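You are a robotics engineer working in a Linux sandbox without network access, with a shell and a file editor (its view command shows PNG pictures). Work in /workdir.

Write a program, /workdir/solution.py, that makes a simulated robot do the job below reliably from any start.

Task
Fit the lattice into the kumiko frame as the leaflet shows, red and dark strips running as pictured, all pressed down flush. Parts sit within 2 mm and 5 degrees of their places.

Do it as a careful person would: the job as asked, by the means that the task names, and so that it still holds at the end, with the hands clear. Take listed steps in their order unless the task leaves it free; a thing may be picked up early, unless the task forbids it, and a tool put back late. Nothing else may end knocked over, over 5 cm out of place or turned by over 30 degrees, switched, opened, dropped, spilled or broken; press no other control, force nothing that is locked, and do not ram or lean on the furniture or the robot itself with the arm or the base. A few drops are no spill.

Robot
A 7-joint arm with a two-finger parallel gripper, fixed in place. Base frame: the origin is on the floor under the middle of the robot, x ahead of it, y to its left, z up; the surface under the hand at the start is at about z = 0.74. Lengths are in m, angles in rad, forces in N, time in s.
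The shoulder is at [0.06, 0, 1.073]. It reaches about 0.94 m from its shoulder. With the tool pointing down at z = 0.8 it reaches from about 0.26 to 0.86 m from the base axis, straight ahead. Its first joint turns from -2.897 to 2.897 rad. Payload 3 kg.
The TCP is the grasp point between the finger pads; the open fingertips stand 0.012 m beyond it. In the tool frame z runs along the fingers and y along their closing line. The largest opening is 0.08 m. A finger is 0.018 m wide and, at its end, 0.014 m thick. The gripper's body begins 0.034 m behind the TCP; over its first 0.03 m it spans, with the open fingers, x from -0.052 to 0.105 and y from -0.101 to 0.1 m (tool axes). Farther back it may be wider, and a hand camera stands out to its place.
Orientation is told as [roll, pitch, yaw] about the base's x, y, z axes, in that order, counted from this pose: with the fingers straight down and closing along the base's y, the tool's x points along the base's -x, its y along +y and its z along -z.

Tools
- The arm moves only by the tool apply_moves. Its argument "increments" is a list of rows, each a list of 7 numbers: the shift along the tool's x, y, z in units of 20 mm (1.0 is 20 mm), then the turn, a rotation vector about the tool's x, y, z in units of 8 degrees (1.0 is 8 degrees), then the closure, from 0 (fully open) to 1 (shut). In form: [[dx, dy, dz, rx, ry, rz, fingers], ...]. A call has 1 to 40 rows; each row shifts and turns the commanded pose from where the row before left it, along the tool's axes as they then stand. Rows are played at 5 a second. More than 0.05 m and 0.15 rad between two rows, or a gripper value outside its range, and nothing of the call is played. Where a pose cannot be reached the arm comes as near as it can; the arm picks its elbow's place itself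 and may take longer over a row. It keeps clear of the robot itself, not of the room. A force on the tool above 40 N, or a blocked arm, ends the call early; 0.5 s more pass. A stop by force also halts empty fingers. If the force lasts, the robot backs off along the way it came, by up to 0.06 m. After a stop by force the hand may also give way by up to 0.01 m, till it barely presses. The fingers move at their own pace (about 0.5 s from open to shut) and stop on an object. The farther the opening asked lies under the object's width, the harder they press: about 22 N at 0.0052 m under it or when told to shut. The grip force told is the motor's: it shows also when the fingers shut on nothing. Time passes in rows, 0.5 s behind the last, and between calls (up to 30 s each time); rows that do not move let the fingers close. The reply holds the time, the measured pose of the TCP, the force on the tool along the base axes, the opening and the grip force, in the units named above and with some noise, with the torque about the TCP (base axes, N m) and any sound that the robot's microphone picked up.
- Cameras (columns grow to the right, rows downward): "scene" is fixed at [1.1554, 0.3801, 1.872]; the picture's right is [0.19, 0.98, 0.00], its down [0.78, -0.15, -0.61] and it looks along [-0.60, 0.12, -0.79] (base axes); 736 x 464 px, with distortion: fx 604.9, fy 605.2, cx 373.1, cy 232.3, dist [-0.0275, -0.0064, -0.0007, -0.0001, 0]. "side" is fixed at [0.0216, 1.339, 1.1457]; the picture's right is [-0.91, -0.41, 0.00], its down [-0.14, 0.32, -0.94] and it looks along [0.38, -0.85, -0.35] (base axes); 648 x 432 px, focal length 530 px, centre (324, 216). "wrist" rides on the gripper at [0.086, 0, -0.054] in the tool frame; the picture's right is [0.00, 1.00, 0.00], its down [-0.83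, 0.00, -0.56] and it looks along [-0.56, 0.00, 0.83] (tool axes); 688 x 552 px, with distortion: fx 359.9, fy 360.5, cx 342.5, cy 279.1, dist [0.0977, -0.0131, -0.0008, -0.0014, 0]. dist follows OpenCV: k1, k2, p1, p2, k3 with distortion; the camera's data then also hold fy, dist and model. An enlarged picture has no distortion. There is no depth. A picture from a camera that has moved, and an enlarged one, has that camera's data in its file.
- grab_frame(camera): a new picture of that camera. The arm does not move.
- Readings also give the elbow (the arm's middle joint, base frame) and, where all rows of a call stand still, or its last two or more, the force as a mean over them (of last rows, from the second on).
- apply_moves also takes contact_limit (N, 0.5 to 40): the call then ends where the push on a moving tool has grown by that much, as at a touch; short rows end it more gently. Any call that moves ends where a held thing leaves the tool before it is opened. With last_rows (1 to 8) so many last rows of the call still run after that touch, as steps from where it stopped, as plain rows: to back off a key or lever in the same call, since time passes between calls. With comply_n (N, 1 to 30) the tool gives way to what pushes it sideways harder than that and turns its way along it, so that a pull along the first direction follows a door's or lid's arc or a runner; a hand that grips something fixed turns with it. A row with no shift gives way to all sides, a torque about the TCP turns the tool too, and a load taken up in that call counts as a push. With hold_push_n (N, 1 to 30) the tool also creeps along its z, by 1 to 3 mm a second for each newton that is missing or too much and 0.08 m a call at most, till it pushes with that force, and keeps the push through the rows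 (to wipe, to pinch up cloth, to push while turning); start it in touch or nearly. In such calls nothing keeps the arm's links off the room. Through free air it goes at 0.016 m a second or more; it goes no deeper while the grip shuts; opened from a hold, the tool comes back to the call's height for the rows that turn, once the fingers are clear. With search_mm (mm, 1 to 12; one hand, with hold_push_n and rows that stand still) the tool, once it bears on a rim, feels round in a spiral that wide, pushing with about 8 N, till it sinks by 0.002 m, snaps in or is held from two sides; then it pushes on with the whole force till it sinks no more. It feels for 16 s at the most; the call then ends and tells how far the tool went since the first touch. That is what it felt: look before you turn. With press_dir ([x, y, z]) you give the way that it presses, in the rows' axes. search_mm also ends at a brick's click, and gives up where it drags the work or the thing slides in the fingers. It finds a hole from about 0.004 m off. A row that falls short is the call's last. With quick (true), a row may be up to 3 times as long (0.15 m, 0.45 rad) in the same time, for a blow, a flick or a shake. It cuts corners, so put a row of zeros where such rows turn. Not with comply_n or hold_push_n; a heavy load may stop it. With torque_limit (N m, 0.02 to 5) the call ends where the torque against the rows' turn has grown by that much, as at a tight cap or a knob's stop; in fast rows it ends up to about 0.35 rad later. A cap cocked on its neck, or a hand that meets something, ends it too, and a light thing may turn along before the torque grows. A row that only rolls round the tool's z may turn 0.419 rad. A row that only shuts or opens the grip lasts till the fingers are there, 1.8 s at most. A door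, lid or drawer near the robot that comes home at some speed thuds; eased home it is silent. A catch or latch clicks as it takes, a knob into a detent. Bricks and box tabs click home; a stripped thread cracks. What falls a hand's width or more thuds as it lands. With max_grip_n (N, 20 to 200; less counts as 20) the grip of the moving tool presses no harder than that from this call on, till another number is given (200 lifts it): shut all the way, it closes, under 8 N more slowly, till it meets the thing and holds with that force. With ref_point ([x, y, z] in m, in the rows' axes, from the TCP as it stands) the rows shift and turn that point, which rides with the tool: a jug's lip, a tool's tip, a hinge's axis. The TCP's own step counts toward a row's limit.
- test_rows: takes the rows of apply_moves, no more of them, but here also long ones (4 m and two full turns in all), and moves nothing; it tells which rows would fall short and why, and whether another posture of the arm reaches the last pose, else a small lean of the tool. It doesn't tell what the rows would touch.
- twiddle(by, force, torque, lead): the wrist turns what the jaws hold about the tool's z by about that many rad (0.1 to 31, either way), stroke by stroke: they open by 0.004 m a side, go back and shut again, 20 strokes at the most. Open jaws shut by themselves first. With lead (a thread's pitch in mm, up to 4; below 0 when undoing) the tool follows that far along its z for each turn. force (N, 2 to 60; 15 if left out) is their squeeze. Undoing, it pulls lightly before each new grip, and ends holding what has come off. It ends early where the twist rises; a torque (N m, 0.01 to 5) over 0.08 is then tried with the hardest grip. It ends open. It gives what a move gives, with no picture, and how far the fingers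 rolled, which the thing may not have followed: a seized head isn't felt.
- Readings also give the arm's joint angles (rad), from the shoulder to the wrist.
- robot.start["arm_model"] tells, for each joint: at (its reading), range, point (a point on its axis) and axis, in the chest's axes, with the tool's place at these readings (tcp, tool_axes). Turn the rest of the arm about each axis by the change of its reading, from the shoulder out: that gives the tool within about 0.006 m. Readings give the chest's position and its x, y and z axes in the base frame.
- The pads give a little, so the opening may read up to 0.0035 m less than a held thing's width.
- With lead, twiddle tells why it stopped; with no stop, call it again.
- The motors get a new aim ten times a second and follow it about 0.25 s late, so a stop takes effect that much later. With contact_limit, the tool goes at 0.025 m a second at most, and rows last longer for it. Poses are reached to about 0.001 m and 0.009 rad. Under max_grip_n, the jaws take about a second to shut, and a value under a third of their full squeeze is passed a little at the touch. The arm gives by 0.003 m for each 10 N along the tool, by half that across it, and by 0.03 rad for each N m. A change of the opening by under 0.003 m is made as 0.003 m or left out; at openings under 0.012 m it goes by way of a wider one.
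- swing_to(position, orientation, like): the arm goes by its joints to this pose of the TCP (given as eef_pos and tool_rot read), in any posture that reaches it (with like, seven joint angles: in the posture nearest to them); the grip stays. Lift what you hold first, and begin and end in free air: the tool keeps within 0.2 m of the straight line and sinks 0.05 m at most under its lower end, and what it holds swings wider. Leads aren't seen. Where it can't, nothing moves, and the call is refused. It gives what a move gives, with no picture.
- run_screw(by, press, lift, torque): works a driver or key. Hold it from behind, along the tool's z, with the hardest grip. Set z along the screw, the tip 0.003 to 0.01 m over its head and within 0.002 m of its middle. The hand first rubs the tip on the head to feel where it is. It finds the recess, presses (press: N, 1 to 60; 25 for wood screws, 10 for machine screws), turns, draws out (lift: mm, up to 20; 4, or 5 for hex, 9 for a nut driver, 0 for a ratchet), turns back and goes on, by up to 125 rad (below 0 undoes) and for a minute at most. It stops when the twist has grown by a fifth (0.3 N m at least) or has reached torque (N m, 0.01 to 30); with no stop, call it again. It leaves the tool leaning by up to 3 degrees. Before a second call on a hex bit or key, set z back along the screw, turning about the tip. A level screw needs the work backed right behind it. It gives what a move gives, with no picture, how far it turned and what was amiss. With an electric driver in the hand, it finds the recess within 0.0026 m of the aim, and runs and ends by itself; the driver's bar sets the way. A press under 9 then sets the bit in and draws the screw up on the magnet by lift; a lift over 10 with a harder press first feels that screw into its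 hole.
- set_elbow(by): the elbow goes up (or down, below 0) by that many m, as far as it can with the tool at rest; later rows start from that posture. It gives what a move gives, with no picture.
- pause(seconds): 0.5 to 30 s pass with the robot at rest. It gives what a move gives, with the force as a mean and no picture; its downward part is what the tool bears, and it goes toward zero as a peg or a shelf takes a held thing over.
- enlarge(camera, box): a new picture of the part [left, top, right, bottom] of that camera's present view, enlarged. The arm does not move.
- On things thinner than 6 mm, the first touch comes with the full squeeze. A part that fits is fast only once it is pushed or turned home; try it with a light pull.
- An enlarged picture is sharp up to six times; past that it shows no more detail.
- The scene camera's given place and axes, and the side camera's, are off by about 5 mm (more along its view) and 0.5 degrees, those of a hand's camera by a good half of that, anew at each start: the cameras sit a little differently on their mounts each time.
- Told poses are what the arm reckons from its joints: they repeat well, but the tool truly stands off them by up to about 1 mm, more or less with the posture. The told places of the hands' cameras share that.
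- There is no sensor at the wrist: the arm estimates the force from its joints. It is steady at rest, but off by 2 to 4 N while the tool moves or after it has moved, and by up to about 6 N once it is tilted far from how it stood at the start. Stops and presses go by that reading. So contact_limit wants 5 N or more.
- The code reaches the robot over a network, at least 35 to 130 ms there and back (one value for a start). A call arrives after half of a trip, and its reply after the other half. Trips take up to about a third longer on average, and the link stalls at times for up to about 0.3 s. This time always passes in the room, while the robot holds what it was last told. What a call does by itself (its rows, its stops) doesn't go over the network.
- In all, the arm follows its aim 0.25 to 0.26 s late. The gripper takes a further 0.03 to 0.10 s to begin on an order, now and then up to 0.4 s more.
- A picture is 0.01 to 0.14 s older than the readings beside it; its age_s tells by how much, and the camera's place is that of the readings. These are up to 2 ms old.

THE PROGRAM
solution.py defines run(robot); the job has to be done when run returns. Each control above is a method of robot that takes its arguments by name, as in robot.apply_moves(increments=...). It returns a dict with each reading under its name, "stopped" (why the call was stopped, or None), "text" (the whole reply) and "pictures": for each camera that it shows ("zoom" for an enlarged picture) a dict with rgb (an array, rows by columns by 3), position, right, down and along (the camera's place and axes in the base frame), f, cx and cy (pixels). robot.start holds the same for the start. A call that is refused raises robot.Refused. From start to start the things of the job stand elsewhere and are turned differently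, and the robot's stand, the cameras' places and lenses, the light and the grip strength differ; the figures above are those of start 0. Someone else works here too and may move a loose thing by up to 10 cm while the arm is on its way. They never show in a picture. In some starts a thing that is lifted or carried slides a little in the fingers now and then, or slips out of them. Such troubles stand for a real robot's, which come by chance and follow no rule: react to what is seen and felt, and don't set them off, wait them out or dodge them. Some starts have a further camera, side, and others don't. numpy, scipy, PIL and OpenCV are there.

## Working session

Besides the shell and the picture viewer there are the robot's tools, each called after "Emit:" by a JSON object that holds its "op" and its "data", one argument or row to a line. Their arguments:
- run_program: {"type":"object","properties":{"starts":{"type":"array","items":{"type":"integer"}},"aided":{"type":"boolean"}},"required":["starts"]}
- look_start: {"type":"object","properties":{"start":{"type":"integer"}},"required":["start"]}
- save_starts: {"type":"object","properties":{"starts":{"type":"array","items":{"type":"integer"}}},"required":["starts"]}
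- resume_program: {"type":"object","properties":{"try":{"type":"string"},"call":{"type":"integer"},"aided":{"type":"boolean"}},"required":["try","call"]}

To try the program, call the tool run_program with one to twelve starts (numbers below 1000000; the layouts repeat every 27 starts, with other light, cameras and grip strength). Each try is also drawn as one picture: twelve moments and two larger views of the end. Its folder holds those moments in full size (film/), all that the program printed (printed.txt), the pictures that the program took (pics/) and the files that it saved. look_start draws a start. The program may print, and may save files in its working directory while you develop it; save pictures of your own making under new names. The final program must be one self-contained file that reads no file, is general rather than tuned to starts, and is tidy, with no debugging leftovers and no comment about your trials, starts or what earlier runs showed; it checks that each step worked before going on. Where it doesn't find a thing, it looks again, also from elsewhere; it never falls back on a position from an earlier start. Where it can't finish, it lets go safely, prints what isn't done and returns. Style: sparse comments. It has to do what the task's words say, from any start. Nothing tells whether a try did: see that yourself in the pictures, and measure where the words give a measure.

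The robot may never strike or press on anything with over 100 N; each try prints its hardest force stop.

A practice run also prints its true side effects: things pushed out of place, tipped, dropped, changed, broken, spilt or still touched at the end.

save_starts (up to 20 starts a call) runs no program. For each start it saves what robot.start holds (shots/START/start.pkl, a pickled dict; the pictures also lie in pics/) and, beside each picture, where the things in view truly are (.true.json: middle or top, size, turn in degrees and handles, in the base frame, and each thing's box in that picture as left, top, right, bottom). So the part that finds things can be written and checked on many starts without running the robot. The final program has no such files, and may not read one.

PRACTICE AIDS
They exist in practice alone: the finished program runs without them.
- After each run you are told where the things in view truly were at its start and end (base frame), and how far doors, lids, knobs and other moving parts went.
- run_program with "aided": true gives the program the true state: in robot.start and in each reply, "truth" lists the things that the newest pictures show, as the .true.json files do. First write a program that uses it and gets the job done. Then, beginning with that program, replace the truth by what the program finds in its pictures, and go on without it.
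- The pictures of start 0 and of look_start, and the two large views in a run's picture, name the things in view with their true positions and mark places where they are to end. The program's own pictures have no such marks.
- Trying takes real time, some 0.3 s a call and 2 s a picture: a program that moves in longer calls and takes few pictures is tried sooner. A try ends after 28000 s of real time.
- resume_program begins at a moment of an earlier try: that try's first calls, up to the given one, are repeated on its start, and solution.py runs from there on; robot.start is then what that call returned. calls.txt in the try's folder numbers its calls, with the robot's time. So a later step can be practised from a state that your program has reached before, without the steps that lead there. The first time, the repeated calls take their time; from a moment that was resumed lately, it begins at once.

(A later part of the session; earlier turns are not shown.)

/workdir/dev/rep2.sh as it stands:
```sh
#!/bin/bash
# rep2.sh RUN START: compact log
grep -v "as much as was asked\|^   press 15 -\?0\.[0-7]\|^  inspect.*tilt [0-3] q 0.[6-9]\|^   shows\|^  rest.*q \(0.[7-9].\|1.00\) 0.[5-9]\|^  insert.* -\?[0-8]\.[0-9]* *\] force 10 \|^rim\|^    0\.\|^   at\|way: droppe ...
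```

Emit:
{"op": "run_program", "data": {
  "starts": [24,23,25,26,3,11,17,21],
  "aided": true
}}

```text
start 24: the program ran to its end; ended at 756 s after 451 calls; force stops 0; side effects: none; picture: runs/031_start24/film.png
truly, at the start (base frame, m): long lattice bar middle [0.787, 0.14, 0.756], turned -89.0 degrees; short lattice bar middle [0.834, -0.437, 0.756], turned 94.0 degrees; long lattice bar middle [0.859, 0.205, 0.753], turned -108.0 degrees; short lattice bar middle [0.535, -0.113, 0.756], turned -99.0 degrees; red padauk strip middle [0.757, 0.052, 0.756], turned 94.0 degrees; dark walnut strip middle [0.733, -0.297, 0.756], turned -51.0 degrees; red padauk strip middle [0.676, 0.144, 0.756], turned 153.0 degrees; dark walnut strip middle [0.65, -0.383, 0.756], turned 158.0 degrees; red padauk strip middle [0.628, 0.198, 0.756], turned -159.0 degrees; dark walnut strip middle [0.824, -0.295, 0.756], turned -85.0 degrees; red padauk strip middle [0.538, 0.101, 0.756], turned 18.0 degrees; dark walnut strip middle [0.501, -0.377, 0.749], turned 142.0 degrees; red padauk strip middle [0.671, 0.273, 0.756], turned -75.0 degrees; dark walnut strip middle [0.567, -0.475, 0.756], turned 172.0 degrees; oak kumiko frame middle [0.665, -0.115, 0.758], turned -90.0 degrees; kumiko kit board middle [0.675, -0.115, 0.748], turned -90.0 degrees
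truly, at the end (base frame, m): long lattice bar middle [0.637, -0.115, 0.759], turned -90.0 degrees; short lattice bar middle [0.666, -0.143, 0.759], turned -180.0 degrees; long lattice bar middle [0.693, -0.115, 0.759], turned -90.0 degrees; short lattice bar middle [0.666, -0.087, 0.759], turned -180.0 degrees; red padauk strip middle [0.757, 0.052, 0.756], turned 94.0 degrees; dark walnut strip middle [0.733, -0.297, 0.756], turned -51.0 degrees; red padauk strip middle [0.676, 0.144, 0.756], turned 153.0 degrees; dark walnut strip middle [0.65, -0.383, 0.756], turned 158.0 degrees; red padauk strip middle [0.628, 0.198, 0.756], turned -159.0 degrees; dark walnut strip middle [0.824, -0.295, 0.756], turned -85.0 degrees; red padauk strip middle [0.538, 0.101, 0.756], turned 18.0 degrees; dark walnut strip middle [0.501, -0.377, 0.749], turned 142.0 degrees; red padauk strip middle [0.671, 0.273, 0.756], turned -75.0 degrees; dark walnut strip middle [0.567, -0.475, 0.756], turned 172.0 degrees; oak kumiko frame middle [0.665, -0.115, 0.758], turned -90.0 degrees; kumiko kit board middle [0.675, -0.115, 0.748], turned -90.0 degrees

start 23: the program ran to its end; ended at 763 s after 462 calls; force stops 0; side effects: none; picture: runs/031_start23/film.png
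truly, at the start (base frame, m): long lattice bar middle [0.568, 0.228, 0.756], turned 136.0 degrees; short lattice bar middle [0.188, 0.597, 0.756], turned 23.0 degrees; long lattice bar middle [0.598, 0.258, 0.756], turned 133.0 degrees; short lattice bar middle [0.253, 0.717, 0.756], turned 132.0 degrees; red padauk strip middle [0.433, 0.358, 0.756], turned 138.0 degrees; dark walnut strip middle [0.311, 0.816, 0.756], turned 148.0 degrees; red padauk strip middle [0.542, 0.192, 0.756], turned 101.0 degrees; dark walnut strip middle [0.147, 0.693, 0.756], turned 151.0 degrees; red padauk strip middle [0.786, 0.256, 0.756], turned -8.0 degrees; dark walnut strip middle [0.365, 0.601, 0.756], turned 136.0 degrees; red padauk strip middle [0.791, 0.405, 0.742], turned -42.0 degrees; dark walnut strip middle [0.274, 0.561, 0.756], turned -41.0 degrees; red padauk strip middle [0.706, 0.47, 0.756], turned -143.0 degrees; dark walnut strip middle [0.275, 0.75, 0.756], turned 105.0 degrees; kumiko leaflet middle [0.273, 0.294, 0.873], turned 135.0 degrees; oak kumiko frame middle [0.474, 0.495, 0.758], turned 135.0 degrees
truly, at the end (base frame, m): long lattice bar middle [0.454, 0.476, 0.759], turned 135.0 degrees; short lattice bar middle [0.494, 0.476, 0.759], turned -135.0 degrees; long lattice bar middle [0.494, 0.515, 0.759], turned 135.0 degrees; short lattice bar middle [0.454, 0.516, 0.759], turned 45.0 degrees; red padauk strip middle [0.433, 0.358, 0.756], turned 138.0 degrees; dark walnut strip middle [0.311, 0.816, 0.756], turned 148.0 degrees; red padauk strip middle [0.542, 0.192, 0.756], turned 101.0 degrees; dark walnut strip middle [0.147, 0.693, 0.756], turned 151.0 degrees; red padauk strip middle [0.786, 0.256, 0.756], turned -8.0 degrees;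 dark walnut strip middle [0.357, 0.599, 0.751], turned 129.0 degrees; red padauk strip middle [0.791, 0.405, 0.742], turned -42.0 degrees; dark walnut strip middle [0.275, 0.562, 0.756], turned -41.0 degrees; red padauk strip middle [0.707, 0.47, 0.756], turned -143.0 degrees; dark walnut strip middle [0.275, 0.75, 0.756], turned 105.0 degrees; oak kumiko frame middle [0.474, 0.496, 0.758], turned 135.0 degrees; kumiko kit board middle [0.467, 0.488, 0.748], turned 135.0 degrees

start 25: the program ran to its end; ended at 988 s after 581 calls; force stops 0; side effects: none; picture: runs/031_start25/film.png
truly, at the start (base frame, m): long lattice bar middle [0.783, 0.106, 0.756], turned 93.0 degrees; short lattice bar middle [0.533, -0.349, 0.756], turned 66.0 degrees; long lattice bar middle [0.745, 0.14, 0.756], turned -91.0 degrees; short lattice bar middle [0.823, -0.455, 0.756], turned 18.0 degrees; red padauk strip middle [0.862, 0.156, 0.742], turned 121.0 degrees; dark walnut strip middle [0.69, -0.267, 0.756], turned 36.0 degrees; red padauk strip middle [0.669, 0.037, 0.756], turned 3.0 degrees; dark walnut strip middle [0.66, -0.5, 0.756], turned 61.0 degrees; red padauk strip middle [0.572, 0.168, 0.756], turned 92.0 degrees; dark walnut strip middle [0.768, -0.351, 0.756], turned 160.0 degrees; red padauk strip middle [0.611, 0.246, 0.756], turned -41.0 degrees; dark walnut strip middle [0.696, -0.32, 0.756], turned -177.0 degrees; red padauk strip middle [0.593, 0.075, 0.756], turned 43.0 degrees; dark walnut strip middle [0.782, -0.263, 0.756], turned -173.0 degrees; oak kumiko frame middle [0.665, -0.115, 0.758], turned -90.0 degrees; kumiko kit board middle [0.675, -0.115, 0.748], turned -90.0 degrees
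truly, at the end (base frame, m): long lattice bar middle [0.694, -0.115, 0.759], turned 90.0 degrees; short lattice bar middle [0.666, -0.088, 0.759], turned 0.0 degrees; long lattice bar middle [0.638, -0.115, 0.759], turned 90.0 degrees; short lattice bar middle [0.666, -0.144, 0.759], turned 0.0 degrees; red padauk strip middle [0.862, 0.156, 0.742], turned 121.0 degrees; dark walnut strip middle [0.69, -0.267, 0.756], turned 36.0 degrees; red padauk strip middle [0.67, 0.036, 0.756], turned 3.0 degrees; dark walnut strip middle [0.66, -0.5, 0.756], turned 61.0 degrees; red padauk strip middle [0.572, 0.168, 0.756], turned 91.0 degrees; dark walnut strip middle [0.768, -0.351, 0.756], turned 159.0 degrees; red padauk strip middle [0.611, 0.246, 0.756], turned -41.0 degrees; dark walnut strip middle [0.696, -0.32, 0.756], turned -177.0 degrees; red padauk strip middle [0.593, 0.075, 0.756], turned 43.0 degrees; dark walnut strip middle [0.782, -0.263, 0.756], turned -173.0 degrees; oak kumiko frame middle [0.666, -0.115, 0.758], turned -90.0 degrees; kumiko kit board middle [0.675, -0.115, 0.748], turned -90.0 degrees

start 26: the program ran to its end; ended at 1159 s after 737 calls; force stops 1, the hardest at 40 N; side effects: none; picture: runs/031_start26/film.png
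truly, at the start (base frame, m): long lattice bar middle [0.571, 0.136, 0.749], turned -61.0 degrees; short lattice bar middle [0.161, 0.604, 0.756], turned -107.0 degrees; long lattice bar middle [0.598, 0.258, 0.756], turned 134.0 degrees; short lattice bar middle [0.181, 0.765, 0.756], turned -123.0 degrees; red padauk strip middle [0.402, 0.385, 0.756], turned -60.0 degrees; dark walnut strip middle [0.413, 0.733, 0.756], turned -23.0 degrees; red padauk strip middle [0.499, 0.281, 0.756], turned 101.0 degrees; dark walnut strip middle [0.36, 0.803, 0.756], turned -10.0 degrees; red padauk strip middle [0.601, 0.402, 0.756], turned -39.0 degrees; dark walnut strip middle [0.316, 0.542, 0.756], turned 72.0 degrees; red padauk strip middle [0.752, 0.276, 0.756], turned 96.0 degrees; dark walnut strip middle [0.298, 0.781, 0.756], turned -7.0 degrees; red padauk strip middle [0.69, 0.412, 0.756], turned 70.0 degrees; dark walnut strip middle [0.221, 0.698, 0.756], turned -36.0 degrees; kumiko leaflet middle [0.261, 0.295, 0.873], turned 135.0 degrees
truly, at the end (base frame, m): long lattice bar middle [0.454, 0.476, 0.759], turned -45.0 degrees; short lattice bar middle [0.454, 0.515, 0.759], turned -135.0 degrees; long lattice bar middle [0.494, 0.515, 0.759], turned 135.0 degrees; short lattice bar middle [0.494, 0.476, 0.759], turned -135.0 degrees; red padauk strip middle [0.402, 0.386, 0.756], turned -60.0 degrees; dark walnut strip middle [0.413, 0.733, 0.756], turned -23.0 degrees; red padauk strip middle [0.499, 0.281, 0.756], turned 101.0 degrees; dark walnut strip middle [0.36, 0.803, 0.756], turned -10.0 degrees; red padauk strip middle [0.601, 0.402, 0.756], turned -39.0 degrees; dark walnut strip middle [0.316, 0.542, 0.756], turned 71.0 degrees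; red padauk strip middle [0.752, 0.277, 0.756], turned 96.0 degrees; dark walnut strip middle [0.299, 0.781, 0.756], turned -7.0 degrees; red padauk strip middle [0.69, 0.412, 0.756], turned 70.0 degrees; dark walnut strip middle [0.221, 0.698, 0.756], turned -36.0 degrees; oak kumiko frame middle [0.474, 0.496, 0.758], turned 135.0 degrees; kumiko kit board middle [0.467, 0.488, 0.748], turned 135.0 degrees

start 3: the program ran to its end; ended at 1178 s after 756 calls; force stops 0; side effects: none; picture: runs/031_start3/film.png
truly, at the start (base frame, m): long lattice bar middle [0.612, 0.084, 0.755], turned -136.0 degrees; short lattice bar middle [0.201, 0.51, 0.749], turned -28.0 degrees; long lattice bar middle [0.655, 0.216, 0.756], turned 143.0 degrees; short lattice bar middle [0.264, 0.57, 0.756], turned 116.0 degrees; red padauk strip middle [0.581, 0.176, 0.756], turned -30.0 degrees; dark walnut strip middle [0.424, 0.494, 0.756], turned 29.0 degrees; red padauk strip middle [0.723, 0.243, 0.756], turned -132.0 degrees; dark walnut strip middle [0.293, 0.67, 0.756], turned -82.0 degrees; red padauk strip middle [0.759, 0.105, 0.756], turned -86.0 degrees; dark walnut strip middle [0.341, 0.453, 0.756], turned -50.0 degrees; red padauk strip middle [0.851, 0.18, 0.756], turned 108.0 degrees; dark walnut strip middle [0.477, 0.66, 0.756], turned -82.0 degrees; red padauk strip middle [0.714, 0.373, 0.756], turned -143.0 degrees; dark walnut strip middle [0.373, 0.627, 0.756], turned -64.0 degrees; kumiko leaflet middle [0.347, 0.211, 0.873], turned 137.0 degrees
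truly, at the end (base frame, m): long lattice bar middle [0.525, 0.405, 0.759], turned -45.0 degrees; short lattice bar middle [0.525, 0.445, 0.759], turned -135.0 degrees; long lattice bar middle [0.565, 0.445, 0.759], turned 135.0 degrees; short lattice bar middle [0.565, 0.405, 0.759], turned 45.0 degrees; red padauk strip middle [0.581, 0.176, 0.756], turned -30.0 degrees; dark walnut strip middle [0.431, 0.496, 0.756], turned 28.0 degrees; red padauk strip middle [0.723, 0.243, 0.756], turned -132.0 degrees; dark walnut strip middle [0.294, 0.67, 0.756], turned -82.0 degrees; red padauk strip middle [0.76, 0.105, 0.756], turned -86.0 degrees; dark walnut strip middle [0.341, 0.453, 0.756], turned -50.0 degrees; red padauk strip middle [0.851, 0.18, 0.756], turned 108.0 degrees; dark walnut strip middle [0.477, 0.661, 0.756], turned -82.0 degrees; red padauk strip middle [0.714, 0.374, 0.756], turned -143.0 degrees; dark walnut strip middle [0.373, 0.627, 0.756], turned -64.0 degrees; oak kumiko frame middle [0.545, 0.425, 0.758], turned 135.0 degrees; kumiko kit board middle [0.538, 0.417, 0.748], turned 135.0 degrees

start 11: the program ran to its end; ended at 1433 s after 914 calls; force stops 1, the hardest at 40 N; side effects: none; picture: runs/031_start11/film.png
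truly, at the start (base frame, m): long lattice bar middle [0.733, 0.308, 0.756], turned -88.0 degrees; short lattice bar middle [0.825, -0.314, 0.756], turned -119.0 degrees; long lattice bar middle [0.811, 0.191, 0.756], turned 91.0 degrees; short lattice bar middle [0.745, -0.27, 0.756], turned -89.0 degrees; red padauk strip middle [0.81, 0.02, 0.756], turned -93.0 degrees; dark walnut strip middle [0.725, -0.373, 0.756], turned 2.0 degrees; red padauk strip middle [0.852, 0.272, 0.742], turned -89.0 degrees; dark walnut strip middle [0.576, -0.313, 0.756], turned -162.0 degrees; red padauk strip middle [0.531, 0.116, 0.756], turned 101.0 degrees; dark walnut strip middle [0.579, -0.377, 0.756], turned 59.0 degrees; red padauk strip middle [0.667, 0.371, 0.756], turned -57.0 degrees; dark walnut strip middle [0.641, -0.376, 0.756], turned -56.0 degrees; red padauk strip middle [0.589, 0.125, 0.756], turned 168.0 degrees; dark walnut strip middle [0.453, -0.263, 0.747], turned -74.0 degrees
truly, at the end (base frame, m): long lattice bar middle [0.638, -0.015, 0.759], turned -90.0 degrees; short lattice bar middle [0.666, -0.043, 0.759], turned 180.0 degrees; long lattice bar middle [0.694, -0.015, 0.759], turned -90.0 degrees; short lattice bar middle [0.666, 0.013, 0.759], turned -180.0 degrees; red padauk strip middle [0.811, 0.02, 0.756], turned -93.0 degrees; dark walnut strip middle [0.726, -0.373, 0.756], turned 2.0 degrees; red padauk strip middle [0.852, 0.272, 0.742], turned -89.0 degrees; dark walnut strip middle [0.577, -0.313, 0.756], turned -163.0 degrees; red padauk strip middle [0.532, 0.116, 0.756], turned 101.0 degrees; dark walnut strip middle [0.58, -0.377, 0.756], turned 59.0 degrees; red padauk strip middle [0.668, 0.371, 0.756], turned -57.0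 degrees; dark walnut strip middle [0.642, -0.376, 0.756], turned -56.0 degrees; red padauk strip middle [0.59, 0.125, 0.756], turned 168.0 degrees; dark walnut strip middle [0.453, -0.263, 0.747], turned -74.0 degrees; oak kumiko frame middle [0.666, -0.015, 0.758], turned -90.0 degrees; kumiko kit board middle [0.676, -0.015, 0.748], turned -90.0 degrees

start 17: the program ran to its end; ended at 637 s after 362 calls; force stops 0; side effects: none; picture: runs/031_start17/film.png
truly, at the start (base frame, m): long lattice bar middle [0.843, 0.198, 0.756], turned 45.0 degrees; short lattice bar middle [0.787, -0.37, 0.756], turned -91.0 degrees; long lattice bar middle [0.727, 0.174, 0.756], turned 96.0 degrees; short lattice bar middle [0.745, -0.37, 0.756], turned -89.0 degrees; red padauk strip middle [0.663, 0.087, 0.756], turned -119.0 degrees; dark walnut strip middle [0.68, -0.469, 0.756], turned 100.0 degrees; red padauk strip middle [0.69, 0.185, 0.756], turned -96.0 degrees; dark walnut strip middle [0.747, -0.492, 0.756], turned -19.0 degrees; red padauk strip middle [0.545, -0.008, 0.756], turned -100.0 degrees; dark walnut strip middle [0.536, -0.332, 0.756], turned 17.0 degrees; red padauk strip middle [0.522, 0.101, 0.756], turned -73.0 degrees; dark walnut strip middle [0.609, -0.263, 0.756], turned 8.0 degrees; red padauk strip middle [0.629, 0.191, 0.756], turned 61.0 degrees; dark walnut strip middle [0.627, -0.317, 0.756], turned -17.0 degrees; oak kumiko frame middle [0.665, -0.115, 0.758], turned -90.0 degrees; kumiko kit board middle [0.675, -0.115, 0.748], turned -90.0 degrees
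truly, at the end (base frame, m): long lattice bar middle [0.694, -0.115, 0.759], turned 90.0 degrees; short lattice bar middle [0.666, -0.143, 0.759], turned -180.0 degrees; long lattice bar middle [0.638, -0.115, 0.759], turned 90.0 degrees; short lattice bar middle [0.666, -0.087, 0.759], turned 180.0 degrees; red padauk strip middle [0.663, 0.087, 0.756], turned -119.0 degrees; dark walnut strip middle [0.68, -0.469, 0.756], turned 100.0 degrees; red padauk strip middle [0.69, 0.185, 0.756], turned -96.0 degrees; dark walnut strip middle [0.747, -0.492, 0.756], turned -19.0 degrees; red padauk strip middle [0.545, -0.008, 0.756], turned -100.0 degrees; dark walnut strip middle [0.536, -0.332, 0.756], turned 17.0 degrees; red padauk strip middle [0.522, 0.101, 0.756], turned -73.0 degrees; dark walnut strip middle [0.609, -0.263, 0.756], turned 8.0 degrees; red padauk strip middle [0.629, 0.191, 0.756], turned 61.0 degrees; dark walnut strip middle [0.627, -0.317, 0.756], turned -17.0 degrees; oak kumiko frame middle [0.666, -0.115, 0.758], turned -90.0 degrees; kumiko kit board middle [0.675, -0.115, 0.748], turned -90.0 degrees

start 21: the program ran to its end; ended at 880 s after 529 calls; force stops 0; side effects: none; picture: runs/031_start21/film.png
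truly, at the start (base frame, m): long lattice bar middle [0.787, 0.19, 0.756], turned -89.0 degrees; short lattice bar middle [0.787, -0.32, 0.756], turned -91.0 degrees; long lattice bar middle [0.829, 0.247, 0.756], turned 94.0 degrees; short lattice bar middle [0.749, -0.295, 0.756], turned -81.0 degrees; red padauk strip middle [0.807, -0.026, 0.756], turned 44.0 degrees; dark walnut strip middle [0.55, -0.284, 0.756], turned -81.0 degrees; red padauk strip middle [0.673, 0.111, 0.756], turned -106.0 degrees; dark walnut strip middle [0.614, -0.223, 0.756], turned -13.0 degrees; red padauk strip middle [0.511, -0.11, 0.756], turned -12.0 degrees; dark walnut strip middle [0.828, -0.298, 0.756], turned 98.0 degrees; red padauk strip middle [0.619, 0.295, 0.756], turned 10.0 degrees; dark walnut strip middle [0.662, -0.324, 0.756], turned -91.0 degrees; red padauk strip middle [0.522, 0.048, 0.756], turned 95.0 degrees; dark walnut strip middle [0.571, -0.383, 0.756], turned -42.0 degrees; oak kumiko frame middle [0.665, -0.065, 0.758], turned -90.0 degrees; kumiko kit board middle [0.675, -0.065, 0.748], turned -90.0 degrees
truly, at the end (base frame, m): long lattice bar middle [0.638, -0.065, 0.759], turned -90.0 degrees; short lattice bar middle [0.666, -0.093, 0.759], turned -180.0 degrees; long lattice bar middle [0.694, -0.065, 0.759], turned 90.0 degrees; short lattice bar middle [0.666, -0.037, 0.759], turned -180.0 degrees; red padauk strip middle [0.807, -0.026, 0.756], turned 44.0 degrees; dark walnut strip middle [0.55, -0.284, 0.756], turned -81.0 degrees; red padauk strip middle [0.673, 0.111, 0.756], turned -106.0 degrees; dark walnut strip middle [0.614, -0.223, 0.756], turned -13.0 degrees; red padauk strip middle [0.51, -0.11, 0.756], turned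 -13.0 degrees; dark walnut strip middle [0.828, -0.298, 0.756], turned 98.0 degrees; red padauk strip middle [0.619, 0.295, 0.756], turned 10.0 degrees; dark walnut strip middle [0.662, -0.324, 0.756], turned -91.0 degrees; red padauk strip middle [0.522, 0.048, 0.756], turned 95.0 degrees; dark walnut strip middle [0.571, -0.383, 0.756], turned -42.0 degrees; oak kumiko frame middle [0.666, -0.065, 0.758], turned -90.0 degrees; kumiko kit board middle [0.675, -0.065, 0.748], turned -90.0 degrees
```

```bash
cd /workdir/dev; for s in 24 23 25 26 3 11 17 21; do echo == $s; ./rep2.sh 031 $s | sed 's/survey \[[^]]*\] /S/g; s/inspect/I/g; s/ strip//g; s/ bar//g; s/stand_up [^;]*;/up;/g; s/stage \([a-z]*\) [^;]*;/stage;/g' | cut -c1-330; done
```

```text
== 24
S12; I long [-320 195 -15] tilt 9 q 0.82 22; stage;
DROP long [-121 -37 30] 1;S37;
DROP long [-52 -8 30] 1;S51; stage;
DROP short [ 96 -18 31] 3;S83;
DROP short [ 20 -11 31] 3;S97;TA: no short is in sight.;S107;The lattice is fitted and pressed flush.;END [337] 755.7;
== 23
S12;
DROP short [ 9 21 31] 2;S40; stage;
DROP short [99 16 30] 3;S65; I short [136 -9 -2] tilt 97 q 0.77 68; stage; take short [-0 -0.8 1.4] 8; take short [-1 -1.1 1.2] 13; I short [241 -32 -15] tilt 90 q 0.75 72; up;
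DROP short [57 13 29] 3;S87;The lattice is fitted and pressed flush.;END [368] 762.7;
== 25
S12;
DROP long [ 18 -37 30] 0;S26; I long [-31 -22 1] tilt 6 q 0.79 29; stage;
DROP long [-97 3 30] 0;S44; I long [-191 7 -5] tilt 90 q 0.88 47; stage; I long [-240 31 -8] tilt 90 q 0.78 51; up;
DROP long [ 18 -21 29] 0;S66; I long [-36 -13 2] tilt 6 q 0.74 69; stage;
DROP long [ 18 -20 28] 0;S84; I long [-35 -13 2] tilt 6 q 0.73 87; stage; stage; stage;The lattice is fitted and pressed flush.;END [457] 988.3;
== 26
S12; I long [-322 185 -18] tilt 100 q 0.81 22; stage;TA: the long has moved.;S33;TA: no long is in sight.;S43; I long [-310 283 -24] tilt 90 q 0.84 46; stage; I long [-300 90 -15] tilt 90 q 0.84 50; up;
DROP short [118 49 30] 3;S79; I short [152 59 5] tilt 4 q 0.89 82;
DROP short [86 38 37] 3;S93; I short [123 48 -0] tilt 95 q 0.88 96; stage; I short [211 60 -15] tilt 90 q 0.83 100; up; STOP  7: the held thing left the tool; the commande ['travel', 'go', 'play', 'play'];TA: stopped on the way:  7: the held thing left the tool; the commanded pose is now the measured one.;S111; I short [253 69 -
DROP short [20 11 31] 3;S143;The lattice is fitted and pressed flush.;END [587] 1159.5;
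== 3
S12; I long [-287 193 -13] tilt 5 q 0.85 22; stage; I short [303 181 -18] tilt 101 q 0.88 40; stage; I short [300 120 -15] tilt 90 q 0.93 44; up;
DROP short [83 25 31] 3;S59; I short [130 31 0] tilt 93 q 0.92 62; stage; I short [301 90 -15] tilt 90 q 0.90 66; up;
DROP short [86 27 30] 3;S81; I short [123 18 1] tilt 87 q 0.92 84; stage; I short [300 90 -15] tilt 90 q 0.91 88; up;
DROP short [78 29 30] 3;S103; I short [119 29 1] tilt 85 q 0.91 106; stage; I short [301 89 -15] tilt 90 q 0.86 110; up;The lattice is fitted and pressed flush.;END [638] 1178.3;
== 11
S12;
DROP long [ 18 -21 31] 0;S26; I long [-69 -4 5] tilt 9 q 0.90 29; stage; insert long [-0.27 -0.17 -6.1 ] force 20 [94] 35; press 15 8.5 None; press 25 8.5 None; press 32 8.7 None; press 15 13.5 None; press 25 13.5 None; press 32 13.2 None; press 15 3.6 None; press 25 3.6 None; STOP  7: force ['press', 'go', 'play', 'play']; pres
DROP long [-88 68 30] 1;S61; I long [-181 93 -15] tilt 90 q 0.63 64; up;
DROP long [18 36 30] 1;S79; I long [-61 7 5] tilt 8 q 0.78 82; stage;
DROP long [18 19 29] 1;S97; I long [-76 23 7] tilt 9 q 0.82 100; stage;
DROP long [-85 25 30] 1;S115; I long [-165 12 -4] tilt 90 q 0.80 118; stage; I long [-240 -1 -15] tilt 90 q 0.85 122; up;
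DROP long [-16 31 30] 1;S137; insert long [ 0.57 -0.53 -14.63] force 10 [571] 142; pull_out [-0.1 0.1 0.1] 1.0; insert long [-0.08 -0.5 -6.93] force 20 [596] 145; insert short [ -0.06 0.23 -14.17] force 10 [639] 152; pull_out [ 0.2 -0.1 0 ] 0.9808917197452229; insert short [ 0.24 0.15 -6.67] force 20 [655] 155; stage;The lattice
== 17
S12; I long [-314 177 -12] tilt 7 q 0.78 22; stage;
DROP long [19 20 30] 1;S37; I long [-76 40 6] tilt 9 q 0.93 40; stage; insert long [-0 0.05 -4.9 ] force 20 [136] 46; stage;
DROP short [ 36 -11 29] 3;S73;The lattice is fitted and pressed flush.;END [282] 637.4;
== 21
S12;
DROP long [-46 15 29] 0;S26; I long [-124 38 -0] tilt 90 q 0.91 29; stage; I long [-240 90 -15] tilt 90 q 0.86 33; up; stage;
DROP long [16 35 30] 1;S59;
DROP short [123 44 31] 3;S90; I short [154 72 -6] tilt 4 q 0.85 93;
DROP short [ 21 -10 30] 3;S104;The lattice is fitted and pressed flush.;END [418] 879.5;
```

```bash
cd /workdir; ls; cd dev; ls; cat build.sh; wc -l m*.py
```

```text
__pycache__
dev
pics
runs
shots
solution.py
start0
build.sh
dv.py
e1.py
e2.py
e3.py
e4.py
e5.py
e6.py
e7.py
e8.py
e9.py
ed.py
fitframe.py
h_arm.py
h_bars.py
h_drop.py
h_flip.py
h_flip2.py
h_hard.py
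h_ins.py
h_log.py
h_run.py
h_survey.py
m1_base.py
m2_view.py
m3_arm.py
m4_fit.py
m5_parts.py
m6_room.py
m7_grasp.py
m8_hold.py
m9_job.py
mark.py
mont.py
rep.sh
rep2.sh
t_arm.py
t_bars.py
t_blk.py
t_cal.py
t_col.py
t_far.py
t_far2.py
t_fg.py
t_held.py
t_ins.py
t_kit.py
t_ledge.py
t_len.py
t_map.py
t_parts.py
t_plan.py
t_sb.py
t_sb2.py
t_show.py
t_tab.py
t_tr.py
t_why.py
x_core.py
#!/bin/bash
# build.sh [hook files...]: concatenates the modules (and dev-only hooks) into solution.py; without hooks, lines ending in #D are left out
cd /workdir/dev
python3 - "$@" <<'P'
import sys,glob
parts=[open(f).read().strip('\n') for f in sorted(glob.glob('m[0-9]_*.py'))+sys.argv[1:]]
text='\n\n\n'.join(parts)+'\n'
if len(sys.argv)==1: text='\n'.join(l for l in text.split('\n') if not l.endswith('#D'))
open('../solution.py','w').write(text)
P
python3 -m py_compile ../solution.py && wc -l ../solution.py
   99 m1_base.py
  119 m2_view.py
  235 m3_arm.py
  178 m4_fit.py
  378 m5_parts.py
  246 m6_room.py
  159 m7_grasp.py
   60 m8_hold.py
  510 m9_job.py
   11 mark.py
   15 mont.py
 2010 total
```

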